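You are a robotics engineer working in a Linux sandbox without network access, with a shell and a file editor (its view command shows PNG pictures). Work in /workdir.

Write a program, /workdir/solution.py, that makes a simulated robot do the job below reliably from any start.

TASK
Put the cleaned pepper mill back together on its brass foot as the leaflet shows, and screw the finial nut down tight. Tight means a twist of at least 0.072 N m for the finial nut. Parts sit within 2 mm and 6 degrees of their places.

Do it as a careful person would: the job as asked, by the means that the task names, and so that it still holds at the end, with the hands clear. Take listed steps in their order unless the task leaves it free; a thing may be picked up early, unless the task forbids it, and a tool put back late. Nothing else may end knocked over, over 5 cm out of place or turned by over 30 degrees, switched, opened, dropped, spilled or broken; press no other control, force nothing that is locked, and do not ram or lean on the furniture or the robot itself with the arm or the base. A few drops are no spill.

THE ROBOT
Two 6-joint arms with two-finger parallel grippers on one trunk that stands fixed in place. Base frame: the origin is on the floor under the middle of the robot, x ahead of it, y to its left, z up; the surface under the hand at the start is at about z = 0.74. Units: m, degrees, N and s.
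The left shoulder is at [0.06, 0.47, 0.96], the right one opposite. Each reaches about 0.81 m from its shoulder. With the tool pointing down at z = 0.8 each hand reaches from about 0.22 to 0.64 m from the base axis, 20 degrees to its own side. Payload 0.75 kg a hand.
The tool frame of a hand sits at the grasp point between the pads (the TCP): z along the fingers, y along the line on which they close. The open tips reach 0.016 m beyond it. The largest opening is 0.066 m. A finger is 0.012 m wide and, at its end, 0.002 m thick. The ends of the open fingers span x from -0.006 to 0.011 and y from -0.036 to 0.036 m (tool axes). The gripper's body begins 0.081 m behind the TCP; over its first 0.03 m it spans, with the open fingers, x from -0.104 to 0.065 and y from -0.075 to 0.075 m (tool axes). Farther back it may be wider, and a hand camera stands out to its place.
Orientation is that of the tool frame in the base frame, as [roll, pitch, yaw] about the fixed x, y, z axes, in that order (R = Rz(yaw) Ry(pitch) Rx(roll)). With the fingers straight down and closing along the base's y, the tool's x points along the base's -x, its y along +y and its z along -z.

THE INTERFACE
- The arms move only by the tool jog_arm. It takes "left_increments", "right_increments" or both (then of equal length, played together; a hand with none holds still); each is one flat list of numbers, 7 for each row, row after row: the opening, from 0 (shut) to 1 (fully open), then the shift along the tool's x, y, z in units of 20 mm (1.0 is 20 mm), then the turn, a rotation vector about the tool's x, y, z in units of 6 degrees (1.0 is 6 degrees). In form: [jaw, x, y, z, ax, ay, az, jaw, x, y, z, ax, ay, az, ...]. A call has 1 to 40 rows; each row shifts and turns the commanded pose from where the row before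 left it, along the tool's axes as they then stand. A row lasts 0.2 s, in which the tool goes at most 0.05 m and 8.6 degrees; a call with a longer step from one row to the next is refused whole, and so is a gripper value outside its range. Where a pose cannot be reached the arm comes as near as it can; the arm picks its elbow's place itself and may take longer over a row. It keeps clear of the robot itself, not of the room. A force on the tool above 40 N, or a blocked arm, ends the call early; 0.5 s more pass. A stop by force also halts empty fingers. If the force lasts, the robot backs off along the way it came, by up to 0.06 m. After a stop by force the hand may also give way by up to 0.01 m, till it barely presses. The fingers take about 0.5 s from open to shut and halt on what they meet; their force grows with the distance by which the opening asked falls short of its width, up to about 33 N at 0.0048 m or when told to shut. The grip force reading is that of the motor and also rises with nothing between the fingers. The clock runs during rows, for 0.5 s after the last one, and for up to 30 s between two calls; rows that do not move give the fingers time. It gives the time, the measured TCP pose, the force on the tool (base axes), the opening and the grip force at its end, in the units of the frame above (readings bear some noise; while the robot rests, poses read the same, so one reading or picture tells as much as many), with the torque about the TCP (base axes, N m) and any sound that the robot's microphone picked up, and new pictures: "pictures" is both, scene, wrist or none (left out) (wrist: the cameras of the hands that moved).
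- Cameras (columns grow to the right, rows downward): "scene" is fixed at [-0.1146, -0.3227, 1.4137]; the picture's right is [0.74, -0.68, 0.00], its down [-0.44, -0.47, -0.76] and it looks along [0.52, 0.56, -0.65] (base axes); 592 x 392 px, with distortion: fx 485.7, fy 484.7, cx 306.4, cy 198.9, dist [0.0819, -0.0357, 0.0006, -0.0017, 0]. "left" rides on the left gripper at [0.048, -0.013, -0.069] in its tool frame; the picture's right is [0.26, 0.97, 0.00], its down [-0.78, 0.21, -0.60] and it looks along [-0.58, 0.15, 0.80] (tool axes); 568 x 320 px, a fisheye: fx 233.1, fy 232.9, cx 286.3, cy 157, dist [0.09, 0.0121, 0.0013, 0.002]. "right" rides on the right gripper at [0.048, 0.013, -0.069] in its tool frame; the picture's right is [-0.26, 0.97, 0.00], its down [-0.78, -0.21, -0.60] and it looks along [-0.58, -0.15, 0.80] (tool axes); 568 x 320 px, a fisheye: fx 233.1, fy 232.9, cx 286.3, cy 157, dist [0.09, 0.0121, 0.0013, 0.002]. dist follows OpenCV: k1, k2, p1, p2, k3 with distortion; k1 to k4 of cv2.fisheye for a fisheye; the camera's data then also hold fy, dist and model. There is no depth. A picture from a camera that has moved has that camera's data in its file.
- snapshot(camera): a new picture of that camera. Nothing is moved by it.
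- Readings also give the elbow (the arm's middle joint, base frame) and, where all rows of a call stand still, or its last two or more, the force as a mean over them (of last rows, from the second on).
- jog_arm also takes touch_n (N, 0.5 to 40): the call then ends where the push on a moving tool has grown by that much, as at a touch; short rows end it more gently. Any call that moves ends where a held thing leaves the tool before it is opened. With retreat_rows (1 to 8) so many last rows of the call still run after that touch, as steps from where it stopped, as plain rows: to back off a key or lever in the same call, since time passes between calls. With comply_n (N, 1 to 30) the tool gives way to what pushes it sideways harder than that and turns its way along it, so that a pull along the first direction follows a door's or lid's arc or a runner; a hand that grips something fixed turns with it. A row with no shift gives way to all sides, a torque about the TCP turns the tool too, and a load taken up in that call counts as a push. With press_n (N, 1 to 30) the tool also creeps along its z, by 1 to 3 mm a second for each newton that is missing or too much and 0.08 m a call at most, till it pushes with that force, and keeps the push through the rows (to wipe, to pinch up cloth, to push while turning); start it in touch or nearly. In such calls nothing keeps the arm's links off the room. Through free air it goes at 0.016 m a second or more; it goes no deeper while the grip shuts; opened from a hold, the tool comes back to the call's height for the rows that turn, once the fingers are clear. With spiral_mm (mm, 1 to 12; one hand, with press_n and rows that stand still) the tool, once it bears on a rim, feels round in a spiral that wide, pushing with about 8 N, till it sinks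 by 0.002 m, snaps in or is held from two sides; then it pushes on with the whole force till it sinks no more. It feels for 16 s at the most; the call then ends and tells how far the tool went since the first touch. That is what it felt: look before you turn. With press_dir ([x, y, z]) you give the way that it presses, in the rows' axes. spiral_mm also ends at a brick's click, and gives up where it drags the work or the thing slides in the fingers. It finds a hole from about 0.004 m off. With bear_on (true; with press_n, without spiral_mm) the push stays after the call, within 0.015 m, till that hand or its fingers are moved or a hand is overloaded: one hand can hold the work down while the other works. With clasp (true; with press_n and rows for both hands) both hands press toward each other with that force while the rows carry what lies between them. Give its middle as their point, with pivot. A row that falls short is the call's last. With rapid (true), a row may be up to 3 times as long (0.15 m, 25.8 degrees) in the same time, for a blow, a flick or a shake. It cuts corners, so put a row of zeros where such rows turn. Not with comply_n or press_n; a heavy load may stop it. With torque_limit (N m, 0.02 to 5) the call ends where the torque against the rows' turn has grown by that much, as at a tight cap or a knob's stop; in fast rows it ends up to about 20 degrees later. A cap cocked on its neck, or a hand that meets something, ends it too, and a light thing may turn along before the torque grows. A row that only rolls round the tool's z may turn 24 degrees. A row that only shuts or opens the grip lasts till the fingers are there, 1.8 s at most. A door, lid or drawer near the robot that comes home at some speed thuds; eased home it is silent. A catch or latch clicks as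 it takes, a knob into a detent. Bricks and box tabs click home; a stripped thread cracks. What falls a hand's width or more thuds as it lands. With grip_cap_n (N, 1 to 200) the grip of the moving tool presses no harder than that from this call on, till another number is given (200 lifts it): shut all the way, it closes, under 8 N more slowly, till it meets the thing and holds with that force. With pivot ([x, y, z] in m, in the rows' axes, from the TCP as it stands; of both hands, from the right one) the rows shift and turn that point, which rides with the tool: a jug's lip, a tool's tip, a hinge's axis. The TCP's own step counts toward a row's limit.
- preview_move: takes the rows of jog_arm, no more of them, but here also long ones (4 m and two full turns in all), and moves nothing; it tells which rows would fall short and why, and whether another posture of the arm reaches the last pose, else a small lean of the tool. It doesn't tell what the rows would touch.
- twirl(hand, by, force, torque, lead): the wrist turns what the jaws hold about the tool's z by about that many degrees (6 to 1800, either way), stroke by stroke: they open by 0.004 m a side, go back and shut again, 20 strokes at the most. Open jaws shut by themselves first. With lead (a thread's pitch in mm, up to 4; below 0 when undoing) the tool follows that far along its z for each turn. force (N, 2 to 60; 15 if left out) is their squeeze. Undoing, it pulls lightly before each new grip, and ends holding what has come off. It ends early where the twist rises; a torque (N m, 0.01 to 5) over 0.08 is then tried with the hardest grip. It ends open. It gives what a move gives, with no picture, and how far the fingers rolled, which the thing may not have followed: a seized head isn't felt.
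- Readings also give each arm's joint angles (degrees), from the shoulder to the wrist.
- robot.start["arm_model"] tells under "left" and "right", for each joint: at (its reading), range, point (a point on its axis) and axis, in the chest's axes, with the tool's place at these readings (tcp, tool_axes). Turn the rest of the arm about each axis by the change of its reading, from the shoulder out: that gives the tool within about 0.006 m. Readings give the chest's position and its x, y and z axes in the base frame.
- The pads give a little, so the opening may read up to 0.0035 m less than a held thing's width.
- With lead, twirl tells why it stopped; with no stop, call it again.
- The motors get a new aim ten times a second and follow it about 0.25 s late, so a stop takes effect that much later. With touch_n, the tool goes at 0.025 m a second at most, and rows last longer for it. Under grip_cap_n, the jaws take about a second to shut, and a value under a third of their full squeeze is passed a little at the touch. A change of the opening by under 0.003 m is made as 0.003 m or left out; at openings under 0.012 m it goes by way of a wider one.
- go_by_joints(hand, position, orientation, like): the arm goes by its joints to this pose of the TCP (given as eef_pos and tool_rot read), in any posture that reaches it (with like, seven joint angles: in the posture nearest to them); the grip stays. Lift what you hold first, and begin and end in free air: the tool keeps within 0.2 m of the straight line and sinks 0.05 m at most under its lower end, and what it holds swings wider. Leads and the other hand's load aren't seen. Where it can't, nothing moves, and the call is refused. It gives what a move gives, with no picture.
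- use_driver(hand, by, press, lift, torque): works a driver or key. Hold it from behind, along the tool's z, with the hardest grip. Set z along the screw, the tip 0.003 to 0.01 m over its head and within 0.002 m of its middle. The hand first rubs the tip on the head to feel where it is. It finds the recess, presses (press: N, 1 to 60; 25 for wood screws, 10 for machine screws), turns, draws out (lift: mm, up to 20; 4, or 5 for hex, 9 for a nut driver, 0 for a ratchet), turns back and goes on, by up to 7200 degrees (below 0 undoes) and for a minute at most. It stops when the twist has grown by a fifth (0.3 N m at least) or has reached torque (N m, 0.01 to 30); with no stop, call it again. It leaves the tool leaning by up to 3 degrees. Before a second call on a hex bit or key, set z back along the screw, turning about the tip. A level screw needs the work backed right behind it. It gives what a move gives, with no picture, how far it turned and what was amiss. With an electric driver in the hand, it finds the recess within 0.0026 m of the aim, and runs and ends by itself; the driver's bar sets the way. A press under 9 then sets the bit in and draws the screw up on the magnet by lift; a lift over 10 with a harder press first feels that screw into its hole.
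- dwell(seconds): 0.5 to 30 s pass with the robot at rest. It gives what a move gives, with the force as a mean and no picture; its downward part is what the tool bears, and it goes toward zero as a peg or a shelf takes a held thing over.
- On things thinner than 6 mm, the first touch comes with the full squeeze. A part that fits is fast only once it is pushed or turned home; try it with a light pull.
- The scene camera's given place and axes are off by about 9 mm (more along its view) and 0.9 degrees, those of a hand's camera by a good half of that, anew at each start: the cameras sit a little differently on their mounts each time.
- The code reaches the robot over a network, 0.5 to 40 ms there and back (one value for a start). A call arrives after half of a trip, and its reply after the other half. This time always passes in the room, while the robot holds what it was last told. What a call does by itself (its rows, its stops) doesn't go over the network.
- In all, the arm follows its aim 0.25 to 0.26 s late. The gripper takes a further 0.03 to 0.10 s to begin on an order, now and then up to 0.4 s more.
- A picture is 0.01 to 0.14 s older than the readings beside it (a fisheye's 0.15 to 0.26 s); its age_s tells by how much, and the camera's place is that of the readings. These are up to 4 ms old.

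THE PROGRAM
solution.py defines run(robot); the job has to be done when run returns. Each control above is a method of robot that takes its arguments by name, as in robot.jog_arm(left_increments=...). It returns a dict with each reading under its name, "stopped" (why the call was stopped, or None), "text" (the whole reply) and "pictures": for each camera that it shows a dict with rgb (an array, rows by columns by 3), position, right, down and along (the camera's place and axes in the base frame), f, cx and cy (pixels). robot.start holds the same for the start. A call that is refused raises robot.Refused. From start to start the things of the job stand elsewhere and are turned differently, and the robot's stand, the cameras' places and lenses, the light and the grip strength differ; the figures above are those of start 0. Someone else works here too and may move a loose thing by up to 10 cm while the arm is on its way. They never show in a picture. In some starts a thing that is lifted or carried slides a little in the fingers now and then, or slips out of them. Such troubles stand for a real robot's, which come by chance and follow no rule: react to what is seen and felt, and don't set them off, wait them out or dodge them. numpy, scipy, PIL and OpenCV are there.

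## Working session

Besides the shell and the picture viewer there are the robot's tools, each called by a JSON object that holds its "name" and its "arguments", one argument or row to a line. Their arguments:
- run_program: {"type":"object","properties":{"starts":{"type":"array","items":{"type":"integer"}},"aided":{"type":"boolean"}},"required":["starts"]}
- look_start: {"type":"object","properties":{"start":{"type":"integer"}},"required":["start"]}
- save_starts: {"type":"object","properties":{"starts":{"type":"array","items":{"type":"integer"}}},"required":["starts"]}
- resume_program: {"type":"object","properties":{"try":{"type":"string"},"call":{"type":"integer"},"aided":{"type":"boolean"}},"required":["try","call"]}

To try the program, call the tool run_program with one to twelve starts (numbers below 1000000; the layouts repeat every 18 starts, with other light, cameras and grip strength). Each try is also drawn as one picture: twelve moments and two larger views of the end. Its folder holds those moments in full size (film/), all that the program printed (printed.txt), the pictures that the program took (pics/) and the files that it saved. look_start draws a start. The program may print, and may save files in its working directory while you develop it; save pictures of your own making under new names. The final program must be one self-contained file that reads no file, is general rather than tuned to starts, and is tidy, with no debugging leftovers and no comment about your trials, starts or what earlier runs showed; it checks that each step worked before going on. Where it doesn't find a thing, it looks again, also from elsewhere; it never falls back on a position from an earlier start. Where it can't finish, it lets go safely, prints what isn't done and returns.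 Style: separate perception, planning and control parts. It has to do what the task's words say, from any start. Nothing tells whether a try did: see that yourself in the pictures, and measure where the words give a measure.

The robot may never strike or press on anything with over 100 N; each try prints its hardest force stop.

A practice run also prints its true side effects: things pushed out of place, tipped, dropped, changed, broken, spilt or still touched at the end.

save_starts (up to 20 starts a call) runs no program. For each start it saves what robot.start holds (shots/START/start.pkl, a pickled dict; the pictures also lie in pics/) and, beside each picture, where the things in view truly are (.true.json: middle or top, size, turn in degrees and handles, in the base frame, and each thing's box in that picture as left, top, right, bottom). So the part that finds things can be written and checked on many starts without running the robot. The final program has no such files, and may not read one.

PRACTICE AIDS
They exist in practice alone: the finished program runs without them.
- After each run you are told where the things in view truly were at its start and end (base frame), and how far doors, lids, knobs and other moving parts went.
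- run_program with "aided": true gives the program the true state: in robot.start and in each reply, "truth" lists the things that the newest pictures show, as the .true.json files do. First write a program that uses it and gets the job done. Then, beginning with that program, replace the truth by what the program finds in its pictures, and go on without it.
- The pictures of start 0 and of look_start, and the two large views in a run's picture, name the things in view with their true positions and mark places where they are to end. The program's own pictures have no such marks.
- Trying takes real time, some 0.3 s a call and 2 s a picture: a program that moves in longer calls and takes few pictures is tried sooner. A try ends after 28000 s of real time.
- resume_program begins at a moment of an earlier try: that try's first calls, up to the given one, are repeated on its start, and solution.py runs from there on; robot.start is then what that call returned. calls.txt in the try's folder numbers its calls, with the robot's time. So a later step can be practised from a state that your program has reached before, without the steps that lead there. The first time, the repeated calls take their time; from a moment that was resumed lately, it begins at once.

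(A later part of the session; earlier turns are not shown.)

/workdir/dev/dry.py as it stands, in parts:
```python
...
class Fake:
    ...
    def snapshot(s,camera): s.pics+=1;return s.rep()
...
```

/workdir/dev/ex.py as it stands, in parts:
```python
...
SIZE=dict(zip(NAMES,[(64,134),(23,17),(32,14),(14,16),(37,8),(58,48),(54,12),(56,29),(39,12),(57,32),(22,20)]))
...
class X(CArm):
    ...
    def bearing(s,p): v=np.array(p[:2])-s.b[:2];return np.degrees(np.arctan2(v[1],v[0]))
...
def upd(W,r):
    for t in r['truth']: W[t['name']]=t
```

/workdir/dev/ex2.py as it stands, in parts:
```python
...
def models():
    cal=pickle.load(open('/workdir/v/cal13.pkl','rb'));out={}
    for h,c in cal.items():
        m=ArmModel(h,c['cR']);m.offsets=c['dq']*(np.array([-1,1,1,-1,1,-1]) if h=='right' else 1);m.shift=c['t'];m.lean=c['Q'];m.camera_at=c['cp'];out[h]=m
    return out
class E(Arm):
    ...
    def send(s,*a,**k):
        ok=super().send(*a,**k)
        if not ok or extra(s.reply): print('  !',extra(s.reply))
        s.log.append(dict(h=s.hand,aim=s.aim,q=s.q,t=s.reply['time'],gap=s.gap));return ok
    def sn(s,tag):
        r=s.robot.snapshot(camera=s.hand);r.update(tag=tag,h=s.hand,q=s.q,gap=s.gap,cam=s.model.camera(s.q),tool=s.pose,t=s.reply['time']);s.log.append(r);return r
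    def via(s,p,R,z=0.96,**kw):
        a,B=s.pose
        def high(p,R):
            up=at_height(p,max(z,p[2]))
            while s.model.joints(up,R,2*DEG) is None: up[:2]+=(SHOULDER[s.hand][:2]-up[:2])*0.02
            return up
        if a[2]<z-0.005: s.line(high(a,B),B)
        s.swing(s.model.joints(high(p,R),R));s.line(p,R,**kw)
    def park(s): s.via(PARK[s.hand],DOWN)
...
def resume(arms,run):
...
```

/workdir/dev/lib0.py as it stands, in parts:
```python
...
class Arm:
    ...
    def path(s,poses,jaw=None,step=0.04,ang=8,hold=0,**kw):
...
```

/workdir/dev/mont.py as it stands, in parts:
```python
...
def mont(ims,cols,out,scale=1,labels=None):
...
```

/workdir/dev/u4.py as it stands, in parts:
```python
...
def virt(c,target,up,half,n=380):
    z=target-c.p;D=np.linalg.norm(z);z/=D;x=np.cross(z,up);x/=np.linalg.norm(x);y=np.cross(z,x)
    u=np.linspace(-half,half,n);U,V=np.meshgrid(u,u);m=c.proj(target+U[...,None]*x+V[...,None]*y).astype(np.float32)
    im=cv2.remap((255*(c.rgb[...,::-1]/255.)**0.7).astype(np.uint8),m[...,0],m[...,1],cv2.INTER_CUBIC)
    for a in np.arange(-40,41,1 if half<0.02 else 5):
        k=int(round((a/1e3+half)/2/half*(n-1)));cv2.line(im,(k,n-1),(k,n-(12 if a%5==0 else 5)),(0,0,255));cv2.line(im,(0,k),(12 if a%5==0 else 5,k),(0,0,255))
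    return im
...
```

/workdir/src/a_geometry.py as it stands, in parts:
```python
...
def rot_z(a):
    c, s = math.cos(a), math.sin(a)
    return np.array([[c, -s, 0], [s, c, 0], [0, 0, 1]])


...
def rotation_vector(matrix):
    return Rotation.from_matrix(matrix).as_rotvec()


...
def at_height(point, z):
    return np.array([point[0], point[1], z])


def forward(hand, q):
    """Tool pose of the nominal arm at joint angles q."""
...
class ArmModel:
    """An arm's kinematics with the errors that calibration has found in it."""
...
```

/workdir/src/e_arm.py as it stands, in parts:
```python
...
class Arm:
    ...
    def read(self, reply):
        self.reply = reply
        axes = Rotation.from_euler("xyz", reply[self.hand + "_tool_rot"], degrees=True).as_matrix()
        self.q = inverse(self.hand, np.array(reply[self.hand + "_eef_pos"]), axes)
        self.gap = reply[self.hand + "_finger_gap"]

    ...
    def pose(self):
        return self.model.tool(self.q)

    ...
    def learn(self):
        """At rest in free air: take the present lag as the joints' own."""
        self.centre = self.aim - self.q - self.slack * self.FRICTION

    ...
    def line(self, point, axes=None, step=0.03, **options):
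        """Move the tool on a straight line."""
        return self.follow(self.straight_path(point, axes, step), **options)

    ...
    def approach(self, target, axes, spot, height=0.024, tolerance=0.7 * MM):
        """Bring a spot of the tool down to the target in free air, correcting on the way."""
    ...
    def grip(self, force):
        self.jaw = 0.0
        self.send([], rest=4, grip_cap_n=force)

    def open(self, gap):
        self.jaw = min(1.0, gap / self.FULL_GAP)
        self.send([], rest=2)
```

{"name": "resume_program", "arguments": {
  "try": "011_start13",
  "call": 423,
  "aided": true
}}

```text
start 13: the program ran to its end; ended at 812 s after 151 calls; force stops 0; side effects: none; picture: runs/014_start13/film.png
truly, at the start (base frame, m): mill foot middle [0.444, 0.077, 0.807], turned -33.0 degrees; cone burr middle [0.463, 0.162, 0.749], turned 61.0 degrees; ring burr middle [0.232, -0.036, 0.747], turned -77.0 degrees; spring middle [0.453, 0.373, 0.748], turned -167.0 degrees; shaft guide middle [0.305, 0.139, 0.744], turned 67.0 degrees; tall barrel middle [0.28, 0.233, 0.764], turned -15.0 degrees; brass band middle [0.382, 0.188, 0.746], turned 30.0 degrees; short barrel middle [0.455, -0.096, 0.754], turned 108.0 degrees; drive plate middle [0.519, -0.174, 0.746], turned -111.0 degrees; mill head middle [0.349, 0.406, 0.756], turned -34.0 degrees; finial nut middle [0.371, 0.046, 0.75], turned -2.0 degrees; pepper mill leaflet middle [0.62, 0.087, 0.873], turned -90.0 degrees; blue napkin middle [0.35, -0.461, 0.759], its own corners [[0.266, -0.464, 0.75], [0.344, -0.569, 0.742], [0.392, -0.362, 0.76], [0.319, -0.343, 0.743]], 21% lying open
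truly, at the end (base frame, m): mill foot middle [0.323, -0.019, 0.807], turned -64.0 degrees; tall barrel middle [0.324, -0.019, 0.776], turned -32.0 degrees; brass band middle [0.324, -0.019, 0.8], turned 6.0 degrees; short barrel middle [0.324, -0.019, 0.815], turned 107.0 degrees; mill head middle [0.323, -0.019, 0.847], turned -79.0 degrees; finial nut middle [0.323, -0.019, 0.873], turned 135.0 degrees; blue napkin middle [0.35, -0.461, 0.759], its own corners [[0.266, -0.464, 0.75], [0.344, -0.569, 0.742], [0.392, -0.362, 0.76], [0.319, -0.343, 0.743]], 21% lying open; pepper mill leaflet middle [0.62, 0.087, 0.873], turned -90.0 degrees
ag -0.32 tz -0.13 z 120.6 f 3.2)(-55 lag -0.08 tz -0.12 z 120.2 f 4.5)(-110 lag -0.22 tz -0.14 z 120.0 f 4.0)(-164 lag -0.50 tz -0.11 z 119.8 f 5.4)
 [  3.13  -1.11 119.84] 0.0202 [([0.319, -0.014, 0.875], -49.0, 0), ([0.32, -0.014, 0.847], -83.0, 0), ([0.319, -0.013, 0.807], -68.0, 0)]
   open [  0.66   2.03 120.6 ]
   back [ -0.43  -0.1  122.26]
(110 lag -0.27 tz -0.09 z 120.6 f 8.0)(55 lag -0.41 tz -0.10 z 120.4 f 5.9)(0 lag -0.39 tz -0.14 z 120.4 f 4.8)(-55 lag -0.13 tz -0.14 z 120.0 f 3.0)(-110 lag -0.43 tz -0.12 z 119.7 f 6.1)(-165 lag -0.12 tz -0.16 z 119.6 f 4.8)
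 [  2.55  -0.7  119.6 ] 0.0203 [([0.319, -0.013, 0.875], -13.0, 0), ([0.319, -0.013, 0.847], -83.0, 0), ([0.319, -0.013, 0.807], -68.0, 0)]
   open [  0.06   2.36 120.64]
   back [ -0.33   0.11 121.76]
(110 lag -0.30 tz -0.14 z 120.0 f 5.0)(55 lag -0.10 tz -0.09 z 119.8 f 3.9)(0 lag -0.13 tz -0.09 z 119.9 f 2.4)(-55 lag -0.28 tz -0.12 z 119.2 f 2.6)(-110 lag -0.12 tz -0.16 z 119.1 f 5.5)(-165 lag -0.28 tz -0.11 z 118.8 f 5.3)
 [  2.1   -1.17 118.82] 0.0204 [([0.319, -0.015, 0.874], 23.0, 0), ([0.319, -0.014, 0.847], -86.0, 0), ([0.319, -0.014, 0.807], -70.0, 0)]
   open [ -0.46   1.86 119.58]
   back [ -0.6    0.12 121.28]
(110 lag -0.51 tz -0.13 z 120.9 f 3.8)(55 lag -0.29 tz -0.11 z 120.3 f 2.0)(0 lag -0.36 tz -0.14 z 120.3 f 3.3)(-55 lag -0.35 tz -0.15 z 119.7 f 5.4)(-110 lag -0.47 tz -0.20 z 119.2 f 4.1)(-164 lag -0.55 tz -0.24 z 118.2 f 2.2)
 [  0.19  -2.4  118.24] 0.0204 [([0.318, -0.017, 0.873], 61.0, 0), ([0.317, -0.017, 0.847], -168.0, 0), ([0.318, -0.017, 0.807], -153.0, 0)]
   open [ -1.71   0.43 119.24]
   back [  1.02   1.67 119.85]
(111 lag -0.50 tz -0.18 z 118.2 f 2.1)(56 lag -0.56 tz -0.19 z 117.7 f 3.1)(0 lag -0.32 tz -0.15 z 116.9 f 1.2)(-54 lag -0.83 tz -0.19 z 116.9 f 3.2)(-110 lag -0.33 tz -0.17 z 116.9 f 1.6)(-164 lag -0.44 tz -0.19 z 117.1 f 3.1)
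 [  2.38  -0.41 117.11] 0.0203 [([0.323, -0.018, 0.873], 98.0, 0), ([0.323, -0.018, 0.847], -121.0, 0), ([0.323, -0.018, 0.807], -105.0, 0)]
   open [  0.56   1.95 118.1 ]
   back [ -0.46   0.25 120.19]
(110 lag -0.50 tz -0.20 z 118.7 f 2.7)(56 lag -0.62 tz -0.19 z 118.3 f 1.8)(1 lag -0.55 tz -0.18 z 117.5 f 4.1)(-55 lag -0.42 tz -0.21 z 117.0 f 2.4)(-110 lag -0.41 tz -0.20 z 117.0 f 3.0)(-164 lag -0.68 tz -0.19 z 116.9 f 1.7)
 [  3.4   -1.78 116.95] 0.0203 [([0.324, -0.019, 0.873], 135.0, 0), ([0.324, -0.02, 0.847], -78.0, 0), ([0.324, -0.019, 0.807], -63.0, 0)]
   open [  2.21   1.22 117.56]
   back [  0.65  -0.44 120.67]
```

```bash
cd /workdir; cat runs/014_start13/printed.txt; ls runs/014_start13
```

```text
pick finial nut e0 [ 0.53 -0.56 12.87] e1 [ 0.29 -0.79  1.48] gap 0.0211 held [ 0.78 -0.27 20.98]
q5 162.43235068936076
 129:(0.3 -3.1 3.6) 124:(0.7 -3.0 7.7) 118:(1.0 0.6 8.8)
   ([0.317, -0.012, 0.878], 172.0, 0) ([0.317, -0.012, 0.807], -63.0, 0)
(108 lag -0.22 tz -0.12 z 126.3 f 9.5)(53 lag -0.09 tz -0.11 z 125.9 f 7.2)(-2 lag -0.19 tz -0.12 z 125.8 f 7.3)(-57 lag -0.25 tz -0.15 z 125.7 f 6.3)(-112 lag -0.30 tz -0.10 z 125.5 f 9.9)(-165 lag -0.13 tz -0.08 z 125.4 f 10.6)
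 [  0.4    1.01 125.4 ] 0.0206 [([0.317, -0.012, 0.877], -156.0, 0), ([0.317, -0.012, 0.847], -78.0, 0), ([0.317, -0.012, 0.807], -63.0, 0)]
   open [ -0.96   3.92 125.63]
   back [ -0.53   1.03 123.41]
(110 lag -0.03 tz -0.10 z 122.4 f 7.7)(55 lag -0.22 tz -0.14 z 122.2 f 7.3)(0 lag -0.14 tz -0.12 z 122.0 f 4.8)(-55 lag -0.38 tz -0.12 z 121.5 f 8.5)(-110 lag -0.07 tz -0.16 z 120.8 f 4.3)(-165 lag -0.01 tz -0.10 z 120.5 f 5.1)
 [  3.26  -0.78 120.52] 0.0202 [([0.319, -0.013, 0.877], -122.0, 0), ([0.319, -0.013, 0.847], -81.0, 0), ([0.319, -0.012, 0.807], -66.0, 0)]
   open [  2.11   2.78 121.25]
   back [ -0.33   0.27 122.2 ]
(110 lag -0.23 tz -0.12 z 121.1 f 6.7)(55 lag -0.21 tz -0.11 z 121.0 f 4.3)(0 lag -0.17 tz -0.11 z 120.9 f 3.0)(-55 lag -0.07 tz -0.13 z 120.5 f 6.4)(-110 lag -0.14 tz -0.13 z 120.3 f 6.9)(-165 lag -0.34 tz -0.13 z 120.2 f 3.2)
 [  2.36   0.34 120.24] 0.0202 [([0.319, -0.012, 0.876], -85.0, 0), ([0.319, -0.013, 0.847], -81.0, 0), ([0.319, -0.012, 0.807], -66.0, 0)]
   open [  0.52   2.46 120.63]
   back [  0.28   0.2  122.42]
(110 lag -0.25 tz -0.07 z 121.8 f 8.5)(55 lag -0.28 tz -0.17 z 121.1 f 7.0)(0 lag -0.32 tz -0.13 z 120.6 f 3.2)(-55 lag -0.08 tz -0.12 z 120.2 f 4.5)(-110 lag -0.22 tz -0.14 z 120.0 f 4.0)(-164 lag -0.50 tz -0.11 z 119.8 f 5.4)
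 [  3.13  -1.11 119.84] 0.0202 [([0.319, -0.014, 0.875], -49.0, 0), ([0.32, -0.014, 0.847], -83.0, 0), ([0.319, -0.013, 0.807], -68.0, 0)]
   open [  0.66   2.03 120.6 ]
   back [ -0.43  -0.1  122.26]
(110 lag -0.27 tz -0.09 z 120.6 f 8.0)(55 lag -0.41 tz -0.10 z 120.4 f 5.9)(0 lag -0.39 tz -0.14 z 120.4 f 4.8)(-55 lag -0.13 tz -0.14 z 120.0 f 3.0)(-110 lag -0.43 tz -0.12 z 119.7 f 6.1)(-165 lag -0.12 tz -0.16 z 119.6 f 4.8)
 [  2.55  -0.7  119.6 ] 0.0203 [([0.319, -0.013, 0.875], -13.0, 0), ([0.319, -0.013, 0.847], -83.0, 0), ([0.319, -0.013, 0.807], -68.0, 0)]
   open [  0.06   2.36 120.64]
   back [ -0.33   0.11 121.76]
(110 lag -0.30 tz -0.14 z 120.0 f 5.0)(55 lag -0.10 tz -0.09 z 119.8 f 3.9)(0 lag -0.13 tz -0.09 z 119.9 f 2.4)(-55 lag -0.28 tz -0.12 z 119.2 f 2.6)(-110 lag -0.12 tz -0.16 z 119.1 f 5.5)(-165 lag -0.28 tz -0.11 z 118.8 f 5.3)
 [  2.1   -1.17 118.82] 0.0204 [([0.319, -0.015, 0.874], 23.0, 0), ([0.319, -0.014, 0.847], -86.0, 0), ([0.319, -0.014, 0.807], -70.0, 0)]
   open [ -0.46   1.86 119.58]
   back [ -0.6    0.12 121.28]
(110 lag -0.51 tz -0.13 z 120.9 f 3.8)(55 lag -0.29 tz -0.11 z 120.3 f 2.0)(0 lag -0.36 tz -0.14 z 120.3 f 3.3)(-55 lag -0.35 tz -0.15 z 119.7 f 5.4)(-110 lag -0.47 tz -0.20 z 119.2 f 4.1)(-164 lag -0.55 tz -0.24 z 118.2 f 2.2)
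 [  0.19  -2.4  118.24] 0.0204 [([0.318, -0.017, 0.873], 61.0, 0), ([0.317, -0.017, 0.847], -168.0, 0), ([0.318, -0.017, 0.807], -153.0, 0)]
   open [ -1.71   0.43 119.24]
   back [  1.02   1.67 119.85]
(111 lag -0.50 tz -0.18 z 118.2 f 2.1)(56 lag -0.56 tz -0.19 z 117.7 f 3.1)(0 lag -0.32 tz -0.15 z 116.9 f 1.2)(-54 lag -0.83 tz -0.19 z 116.9 f 3.2)(-110 lag -0.33 tz -0.17 z 116.9 f 1.6)(-164 lag -0.44 tz -0.19 z 117.1 f 3.1)
 [  2.38  -0.41 117.11] 0.0203 [([0.323, -0.018, 0.873], 98.0, 0), ([0.323, -0.018, 0.847], -121.0, 0), ([0.323, -0.018, 0.807], -105.0, 0)]
   open [  0.56   1.95 118.1 ]
   back [ -0.46   0.25 120.19]
(110 lag -0.50 tz -0.20 z 118.7 f 2.7)(56 lag -0.62 tz -0.19 z 118.3 f 1.8)(1 lag -0.55 tz -0.18 z 117.5 f 4.1)(-55 lag -0.42 tz -0.21 z 117.0 f 2.4)(-110 lag -0.41 tz -0.20 z 117.0 f 3.0)(-164 lag -0.68 tz -0.19 z 116.9 f 1.7)
 [  3.4   -1.78 116.95] 0.0203 [([0.324, -0.019, 0.873], 135.0, 0), ([0.324, -0.02, 0.847], -78.0, 0), ([0.324, -0.019, 0.807], -63.0, 0)]
   open [  2.21   1.22 117.56]
   back [  0.65  -0.44 120.67]
calls.txt
film
film.png
log.pkl
pics
printed.txt
solution.py
```

View /workdir/runs/014_start13/film.png

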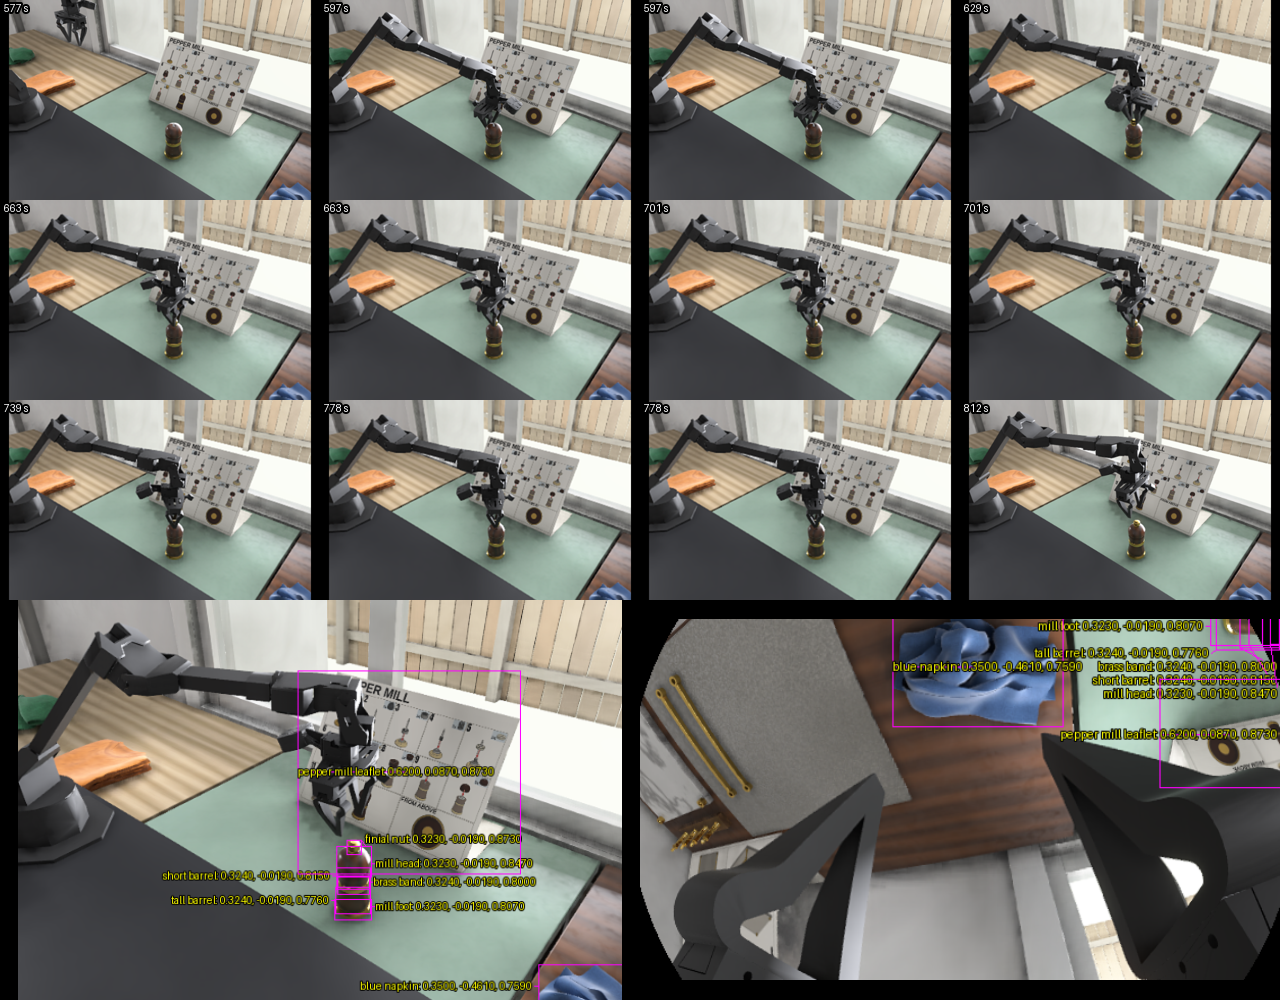

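```bash
cd /workdir; cat dev/u4.py; python3 - <<'E'
import pickle
log=pickle.load(open('runs/007_start13/log.pkl','rb'))
print([r.get('tag') for r in log if isinstance(r,dict) and 'tag' in r])
E
```

```text
import sys;sys.path.insert(0,'/workdir/dev')
from ex import *
import cv2,mont
log=pickle.load(open('runs/007_start13/log.pkl','rb'))
def virt(c,target,up,half,n=380):
    z=target-c.p;D=np.linalg.norm(z);z/=D;x=np.cross(z,up);x/=np.linalg.norm(x);y=np.cross(z,x)
    u=np.linspace(-half,half,n);U,V=np.meshgrid(u,u);m=c.proj(target+U[...,None]*x+V[...,None]*y).astype(np.float32)
    im=cv2.remap((255*(c.rgb[...,::-1]/255.)**0.7).astype(np.uint8),m[...,0],m[...,1],cv2.INTER_CUBIC)
    for a in np.arange(-40,41,1 if half<0.02 else 5):
        k=int(round((a/1e3+half)/2/half*(n-1)));cv2.line(im,(k,n-1),(k,n-(12 if a%5==0 else 5)),(0,0,255));cv2.line(im,(0,k),(12 if a%5==0 else 5,k),(0,0,255))
    return im
if __name__=='__main__':
  ims=[];lab=[]
  for r in log:
    t=r.get('tag') or ''
    if t.startswith(('under','side')):
        n=t.split(' ',1)[1];c=Cam(list(r['pictures'].values())[0]);c.p,c.R=r['cam'];p,R=r['other'];b=p+R@r['held'][0];ax=R@r['held'][1][:,2]
        if t.startswith('under') and SIZE[n][0]<40 and lab and lab[-1]==t: ims.pop();lab.pop()
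        ims.append(virt(c,b+ax*(SIZE[n][1]/2e3 if t[0]=='s' else 0),np.array([0,0,1.]),SIZE[n][0]/2e3+0.007));lab.append(t)
  mont.mont(ims,4,'v/a.png',1,lab)
['pre cone burr', 'at cone burr', 'grip cone burr', 'lift cone burr', 'under cone burr', 'under cone burr', 'side cone burr', 'put cone burr', 'pre ring burr', 'at ring burr', 'grip ring burr', 'lift ring burr', 'under ring burr', 'under ring burr', 'side ring burr', 'put ring burr', 'pre spring', 'at spring', 'grip spring', 'lift spring', 'under spring', 'under spring', 'side spring', 'put spring', 'pre shaft guide', 'at shaft guide', 'grip shaft guide', 'lift shaft guide', 'under shaft guide', 'under shaft guide', 'side shaft guide', 'put shaft guide', 'pre tall barrel', 'at tall barrel', 'grip tall barrel', 'lift tall barrel', 'under tall barrel', 'side tall barrel', 'put tall barrel', 'pre brass band', 'at brass band', 'grip brass band', 'lift brass band', 'under brass band', 'side brass band', 'put brass band', 'pre short barrel', 'at short barrel', 'grip short barrel', 'lift short barrel', 'under short barrel', 'side short barrel', 'put short barrel', 'pre drive plate', 'at drive plate', 'grip drive plate', 'lift drive plate', 'under drive plate', 'under drive plate', 'side drive plate', 'put drive plate', 'pre mill head', 'at mill head', 'grip mill head', 'lift mill head', 'under mill head', 'side mill head', 'put mill head', 'pre finial nut', 'at finial nut', 'grip finial nut', 'lift finial nut', 'under finial nut', 'under finial nut', 'side finial nut', 'put finial nut', 'pre mill foot', 'at mill foot', 'grip mill foot', 'lift mill foot', 'foot', 'tipside', 'tipside', 'tipside']
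```

```bash
cd /workdir; cat > dev/w2.py <<'E'
from u4 import *
ims=[];lab=[]
for r in log:
    t=r.get('tag') or ''
    if t.startswith('side'):
        n=t.split(' ',1)[1];c=Cam(list(r['pictures'].values())[0]);c.p,c.R=r['cam'];p,R=r['other'];b=p+R@r['held'][0];ax=R@r['held'][1][:,2]
        ims.append(virt(c,b+ax*(SIZE[n][1]/2e3),np.array([0,0,1.]),SIZE[n][0]/2e3+0.007));lab.append(t)
mont.mont(ims,4,'v/a.png',1,lab)
E
PYTHONPATH=dev python3 dev/w2.py
```

```text
Traceback (most recent call last):
  File "/workdir/dev/w2.py", line 1, in <module>
    from u4 import *
  File "/workdir/dev/u4.py", line 2, in <module>
    from ex import *
  File "/workdir/dev/ex.py", line 2, in <module>
    from lib1 import *
  File "/workdir/dev/lib1.py", line 2, in <module>
    from cam import Cam
  File "/workdir/dev/cam.py", line 1, in <module>
    import numpy as np,cv2
ModuleNotFoundError: No module named 'cv2'
```

View /workdir/v/a.png

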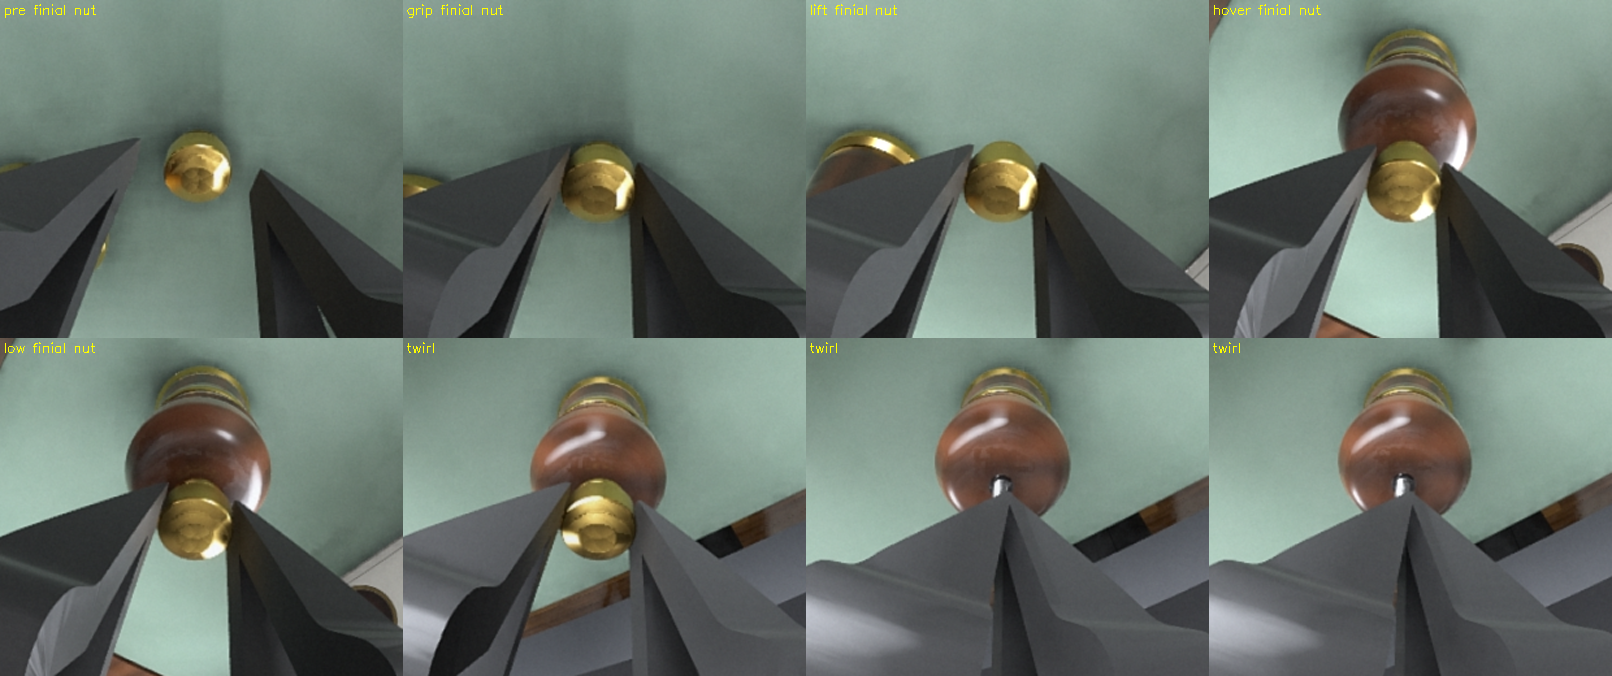

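```bash
cd /workdir; python3 dev/w2.py
```

```text
(no output)
```

View /workdir/v/a.png

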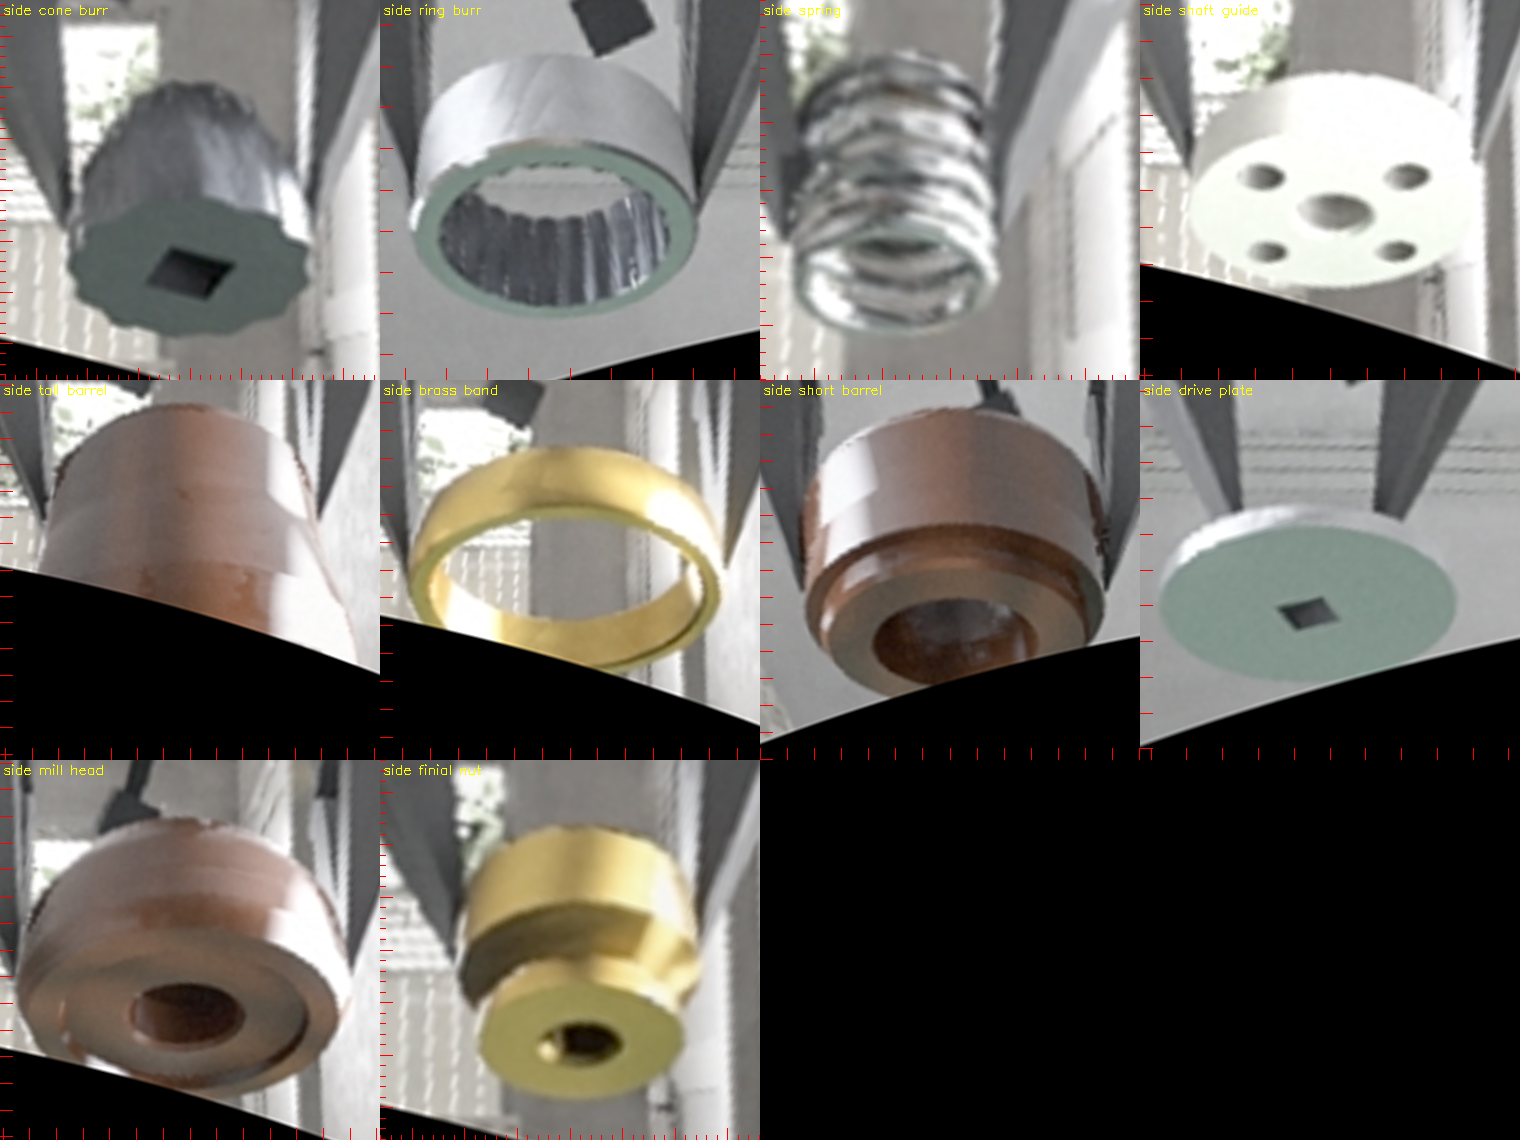

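```bash
cd /workdir; grep -n snapshot runs/014_start13/calls.txt | tail -14; python3 - <<'E'
import pickle
log=pickle.load(open('runs/014_start13/log.pkl','rb'))
print([(r['tag'],r['t']) for r in log if 'tag' in r])
E
sed -n 515,540p runs/014_start13/calls.txt
```

```text
434:434 595.3 s snapshot
436:436 597.0 s snapshot
437:437 597.0 s snapshot
447:447 612.8 s snapshot
452:452 619.5 s snapshot
459:459 631.0 s snapshot
473:473 652.9 s snapshot
487:487 674.3 s snapshot
500:500 695.0 s snapshot
513:513 715.7 s snapshot
526:526 736.5 s snapshot
538:538 756.5 s snapshot
552:552 778.1 s snapshot
566:566 799.9 s snapshot
[('pre finial nut', 591.6), ('grip finial nut', 595.3), ('lift finial nut', 597.0), ('hover finial nut', 612.8), ('low finial nut', 619.5), ('twirl', 631.0), ('twirl', 652.9), ('twirl', 674.3), ('twirl', 695.0), ('twirl', 715.7), ('twirl', 736.5), ('twirl', 756.4), ('twirl', 778.1), ('twirl', 799.9)]
515 717.7 s jog_arm
516 721.4 s jog_arm
517 722.3 s jog_arm
518 724.0 s jog_arm
519 724.9 s jog_arm
520 726.9 s jog_arm
521 728.8 s jog_arm
522 730.7 s jog_arm
523 732.6 s jog_arm
524 734.5 s jog_arm
525 736.5 s jog_arm
526 736.5 s snapshot
527 737.4 s jog_arm
528 738.5 s jog_arm
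529 742.0 s jog_arm
530 744.0 s jog_arm
531 744.9 s jog_arm
532 746.8 s jog_arm
533 748.8 s jog_arm
534 750.7 s jog_arm
535 752.6 s jog_arm
536 754.5 s jog_arm
537 756.4 s jog_arm
538 756.5 s snapshot
539 757.4 s jog_arm
540 758.5 s jog_arm
```

```bash
cd /workdir; cat > solution.py <<'E'
import sys;sys.path.insert(0,'/workdir/dev')
from ex2 import *
def jac(hand,q):
    p,a=forward(hand,q);J=[]
    for j in range(6):
        p2,a2=forward(hand,q+1e-5*np.eye(6)[j]);J.append(np.r_[p2-p,rotation_vector(a2@a.T)]/1e-5)
    return np.array(J).T
def run(robot):
    M=models();L,R=[E(robot,M[h]) for h in HANDS];W=resume((L,R),'014_start13')
    try:
        n='finial nut';A=L;upd(W,robot.snapshot(camera='scene'));F=W['mill foot'];T=np.array(F['centre']);A.jaw=0.034/0.066
        Rt=rot_z(A.model.bearing(T)+160*DEG)@DOWN;O=np.zeros(3);A.held=O
        A.line(A.pose[0]+UP*0.05,Rt,rest=2)
        rng=np.random.default_rng(0);base=A.aim.copy();X=[];Y=[]
        for i in range(30):
            A.send([base+rng.uniform(-1.2,1.2,6)*DEG],rest=3)
            X.append(A.aim-A.q);Y.append(jac('left',A.q).T@np.r_[A.reply['left_mean force'],A.reply['left_ft_torque']])
        X=np.array(X);Y=np.array(Y);kp=[]
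        for j in range(6):
            c=np.polyfit(X[:,j],Y[:,j],1);kp.append(-c[0]);print(j,c,'zero at',-c[1]/c[0]/DEG,'res',np.std(Y[:,j]-np.polyval(c,X[:,j])),'lag',np.percentile(X[:,j]/DEG,[0,20,50,80,100]))
        kp=np.abs(kp);A.send([base],rest=1);A.learn()
        A.approach(at_height(T,0.886),Rt,O);print('at',(A.pose[0]-at_height(T,0.886))*1e3)
        A.grip(33);A.sn('grip');e5=np.eye(6)[5]
        push=jac('left',A.q).T@np.r_[0,0,-12,0,0,0]/kp;print('push',push/DEG)
        base=A.aim.copy();A.send([base+push*t for t in (0.25,0.5,0.75,1)],rest=3);print(A.reply['left_mean force'],(A.pose[0]-at_height(T,0.886))*1e3)
        def roll(to,step,**k):
            d=to*DEG-A.aim[5];n=int(abs(d)/step/DEG)+1;return A.send([A.aim+e5*d*(i+1)/n for i in range(n)],**k)
        while A.aim[5]>-160*DEG:
            ok=roll(max(-165,A.aim[5]/DEG-12),6,rest=2)
            lag=(A.aim-A.q)[5]/DEG;tz=(A.pose[1].T@A.reply['left_ft_torque'])[2];r=robot.snapshot(camera='scene')
            print('%.0f lag %.2f tz %.2f'%(A.q[5]/DEG,lag,tz),(A.pose[0]-at_height(T,0.886))*1e3,A.reply['left_mean force'],[tr(r,k) for k in (n,'mill foot')])
            if not ok: break
        A.send([A.aim-push*t for t in (0.25,0.5,0.75,1)],rest=1);A.open(0.04)
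        A.jaw=1;A.line(A.pose[0]+UP*0.05)
    finally:
        pickle.dump(E.log,open('log.pkl','wb'))
E
```

```text
(no output)
```

{"name": "resume_program", "arguments": {
  "try": "014_start13",
  "call": 529,
  "aided": true
}}

```text
start 13: the program crashed; ended at 742 s after 0 calls; force stops 0; side effects: none; picture: runs/015_start13/film.png
truly, at the start (base frame, m): mill foot middle [0.444, 0.077, 0.807], turned -33.0 degrees; cone burr middle [0.463, 0.162, 0.749], turned 61.0 degrees; ring burr middle [0.232, -0.036, 0.747], turned -77.0 degrees; spring middle [0.453, 0.373, 0.748], turned -167.0 degrees; shaft guide middle [0.305, 0.139, 0.744], turned 67.0 degrees; tall barrel middle [0.28, 0.233, 0.764], turned -15.0 degrees; brass band middle [0.382, 0.188, 0.746], turned 30.0 degrees; short barrel middle [0.455, -0.096, 0.754], turned 108.0 degrees; drive plate middle [0.519, -0.174, 0.746], turned -111.0 degrees; mill head middle [0.349, 0.406, 0.756], turned -34.0 degrees; finial nut middle [0.371, 0.046, 0.75], turned -2.0 degrees; pepper mill leaflet middle [0.62, 0.087, 0.873], turned -90.0 degrees; blue napkin middle [0.35, -0.461, 0.759], its own corners [[0.266, -0.464, 0.75], [0.344, -0.569, 0.742], [0.392, -0.362, 0.76], [0.319, -0.343, 0.743]], 21% lying open
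truly, at the end (base frame, m): mill foot middle [0.319, -0.014, 0.807], turned -70.0 degrees; tall barrel middle [0.319, -0.014, 0.776], turned -39.0 degrees; brass band middle [0.319, -0.014, 0.8], turned -1.0 degrees; short barrel middle [0.32, -0.014, 0.815], turned 100.0 degrees; mill head middle [0.319, -0.015, 0.847], turned -86.0 degrees; finial nut middle [0.319, -0.014, 0.874], turned 23.0 degrees; blue napkin middle [0.35, -0.461, 0.759], its own corners [[0.266, -0.464, 0.75], [0.344, -0.569, 0.742], [0.392, -0.362, 0.76], [0.319, -0.343, 0.743]], 21% lying open; pepper mill leaflet middle [0.62, 0.087, 0.873], turned -90.0 degrees
Traceback (most recent call last):
  File "solution.py", line 9, in run
    M=models();L,R=[E(robot,M[h]) for h in HANDS];W=resume((L,R),'014_start13')
                                                    ~~~~~~^^^^^^^^^^^^^^^^^^^^^
  File "/workdir/dev/ex2.py", line 50, in resume
    A.aim=[r for r in log if 'aim' in r and r['h']==A.hand and r['t']<=A.reply['time']+0.05][-1]['aim']
          ~~~~~~~~~~~~~~~~~~~~~~~~~~~~~~~~~~~~~~~~~~~~~~~~~~~~~~~~~~~~~~~~~~~~~~~~~~~~~~~~~~^^^^
IndexError: list index out of range
```

```bash
cd /workdir; cat runs/015_start13/printed.txt
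```

```text
Traceback (most recent call last):
  File "solution.py", line 9, in run
    M=models();L,R=[E(robot,M[h]) for h in HANDS];W=resume((L,R),'014_start13')
                                                    ~~~~~~^^^^^^^^^^^^^^^^^^^^^
  File "/workdir/dev/ex2.py", line 50, in resume
    A.aim=[r for r in log if 'aim' in r and r['h']==A.hand and r['t']<=A.reply['time']+0.05][-1]['aim']
          ~~~~~~~~~~~~~~~~~~~~~~~~~~~~~~~~~~~~~~~~~~~~~~~~~~~~~~~~~~~~~~~~~~~~~~~~~~~~~~~~~~^^^^
IndexError: list index out of range
```

```bash
cd /workdir; sed -i "s/W=resume((L,R),'014_start13')/W=resume((L,),'014_start13')/" solution.py
```

```text
(no output)
```

{"name": "resume_program", "arguments": {
  "try": "014_start13",
  "call": 529,
  "aided": true
}}

```text
start 13: the program crashed; ended at 797 s after 45 calls; force stops 1, the hardest at 42 N; side effects: pm head is still touched; pm knob is still touched; picture: runs/016_start13/film.png
truly, at the start (base frame, m): mill foot middle [0.444, 0.077, 0.807], turned -33.0 degrees; cone burr middle [0.463, 0.162, 0.749], turned 61.0 degrees; ring burr middle [0.232, -0.036, 0.747], turned -77.0 degrees; spring middle [0.453, 0.373, 0.748], turned -167.0 degrees; shaft guide middle [0.305, 0.139, 0.744], turned 67.0 degrees; tall barrel middle [0.28, 0.233, 0.764], turned -15.0 degrees; brass band middle [0.382, 0.188, 0.746], turned 30.0 degrees; short barrel middle [0.455, -0.096, 0.754], turned 108.0 degrees; drive plate middle [0.519, -0.174, 0.746], turned -111.0 degrees; mill head middle [0.349, 0.406, 0.756], turned -34.0 degrees; finial nut middle [0.371, 0.046, 0.75], turned -2.0 degrees; pepper mill leaflet middle [0.62, 0.087, 0.873], turned -90.0 degrees; blue napkin middle [0.35,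 -0.461, 0.759], its own corners [[0.266, -0.464, 0.75], [0.344, -0.569, 0.742], [0.392, -0.362, 0.76], [0.319, -0.343, 0.743]], 21% lying open
truly, at the end (base frame, m): mill foot middle [0.319, -0.015, 0.807], turned -70.0 degrees; tall barrel middle [0.319, -0.015, 0.776], turned -39.0 degrees; brass band middle [0.32, -0.015, 0.8], turned -1.0 degrees; short barrel middle [0.32, -0.015, 0.816], turned 100.0 degrees; mill head middle [0.32, -0.015, 0.847], turned -86.0 degrees; finial nut middle [0.319, -0.015, 0.874], turned 24.0 degrees; blue napkin middle [0.35, -0.461, 0.759], its own corners [[0.266, -0.464, 0.75], [0.344, -0.569, 0.742], [0.392, -0.362, 0.76], [0.319, -0.343, 0.743]], 21% lying open; pepper mill leaflet middle [0.62, 0.087, 0.873], turned -90.0 degrees
0 [-56.22   0.04] zero at 0.04000811237999962 res 0.15306633980813905 lag [-0.33 -0.17  0.21  0.3   0.45]
1 [-48.93  -0.53] zero at -0.6234223589510338 res 1.6103555181977256 lag [-1.97 -1.51 -0.86 -0.25 -0.04]
2 [-241.52   -3.64] zero at -0.8636432881703359 res 2.037718025706979 lag [-1.47 -1.32 -0.86 -0.46 -0.22]
3 [-15.84   0.05] zero at 0.16337075175298357 res 0.1229165528590698 lag [0.06 0.19 0.3  0.4  0.5 ]
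4 [-200.85    3.64] zero at 1.0391031020356303 res 1.8830663124597804 lag [0.7  0.87 1.1  1.32 1.49]
5 [-16.98   0.  ] zero at 0.01194401262583305 res 0.055778647861363766 lag [-0.5  -0.17  0.16  0.37  0.6 ]
at [ 0.17 -1.29 -7.67]
push [ 0.    7.67  0.83 -0.5  -0.02  0.  ]
  ! ['stops so far: 1, the hardest at 42 N', 'stopped in row 5 (left hand): the force on the tool passed its limit at 42 N (the readings are from after the stop); the commanded pose is now the measured one']
Traceback (most recent call last):
  File "solution.py", line 25, in run
    base=A.aim.copy();A.send([base+push*t for t in (0.25,0.5,0.75,1)],rest=3);print(A.reply['left_mean force'],(A.pose[0]-at_height(T,0.886))*1e3)
                                                                                    ~~~~~~~^^^^^^^^^^^^^^^^^^^
KeyError: 'left_mean force'
```

```bash
cd /workdir; cat runs/016_start13/printed.txt
```

```text
0 [-56.22   0.04] zero at 0.04000811237999962 res 0.15306633980813905 lag [-0.33 -0.17  0.21  0.3   0.45]
1 [-48.93  -0.53] zero at -0.6234223589510338 res 1.6103555181977256 lag [-1.97 -1.51 -0.86 -0.25 -0.04]
2 [-241.52   -3.64] zero at -0.8636432881703359 res 2.037718025706979 lag [-1.47 -1.32 -0.86 -0.46 -0.22]
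3 [-15.84   0.05] zero at 0.16337075175298357 res 0.1229165528590698 lag [0.06 0.19 0.3  0.4  0.5 ]
4 [-200.85    3.64] zero at 1.0391031020356303 res 1.8830663124597804 lag [0.7  0.87 1.1  1.32 1.49]
5 [-16.98   0.  ] zero at 0.01194401262583305 res 0.055778647861363766 lag [-0.5  -0.17  0.16  0.37  0.6 ]
at [ 0.17 -1.29 -7.67]
push [ 0.    7.67  0.83 -0.5  -0.02  0.  ]
  ! ['stops so far: 1, the hardest at 42 N', 'stopped in row 5 (left hand): the force on the tool passed its limit at 42 N (the readings are from after the stop); the commanded pose is now the measured one']
Traceback (most recent call last):
  File "solution.py", line 25, in run
    base=A.aim.copy();A.send([base+push*t for t in (0.25,0.5,0.75,1)],rest=3);print(A.reply['left_mean force'],(A.pose[0]-at_height(T,0.886))*1e3)
                                                                                    ~~~~~~~^^^^^^^^^^^^^^^^^^^
KeyError: 'left_mean force'
```

```bash
cd /workdir; python3 - <<'E'
import re
s=open('dev/ex2.py').read()
s=s.replace("s.log.append(dict(h=s.hand,aim=s.aim,q=s.q,t=s.reply['time'],gap=s.gap));return ok","s.log.append(dict(h=s.hand,aim=s.aim,q=s.q,t=s.reply['time'],gap=s.gap,f=s.reply[s.hand+'_ft_force'],mf=s.reply.get(s.hand+'_mean force'),tq=s.reply[s.hand+'_ft_torque']));return ok")
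s+='''
def jac(hand,q):
    p,a=forward(hand,q);J=[]
    for j in range(6):
        p2,a2=forward(hand,q+1e-5*np.eye(6)[j]);J.append(np.r_[p2-p,rotation_vector(a2@a.T)]/1e-5)
    return np.array(J).T
'''
open('dev/ex2.py','w').write(s)
E
cat > solution.py <<'E'
import sys;sys.path.insert(0,'/workdir/dev')
from ex2 import *
def run(robot):
    L,R=[E(robot,ArmModel(h,np.eye(3))) for h in HANDS]
    try:
        L.park();R.park()
        for A,pts in ((L,[(0.315,-0.01,0.96),(0.33,0.35,0.96)]),(R,[(0.315,-0.01,0.96),(0.33,-0.35,0.88)])):
            for p in pts:
                p=np.array(p);A.via(p,rot_z(A.model.bearing(p))@DOWN,z=0.97,rest=2);base=A.aim.copy();A.log.append(dict(tag='ramp'))
                for v in np.r_[np.arange(0,2,0.2),np.arange(2,-2,-0.2),np.arange(-2,2,0.2)]:
                    A.send([base+v*DEG*np.array([1,1,-1,1,1,1])],rest=3)
                A.log.append(dict(tag='jumps'))
                for v in (-2,2,-2,2,0,-2,0,2,0):
                    a=A.aim;b=base+v*DEG*np.array([1,1,-1,1,1,1]);A.send([a+(b-a)*(i+1)/4 for i in range(4)],rest=3)
                A.log.append(dict(tag='end'))
            A.park()
    finally:
        pickle.dump(E.log,open('log.pkl','wb'))
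E
```

```text
(no output)
```

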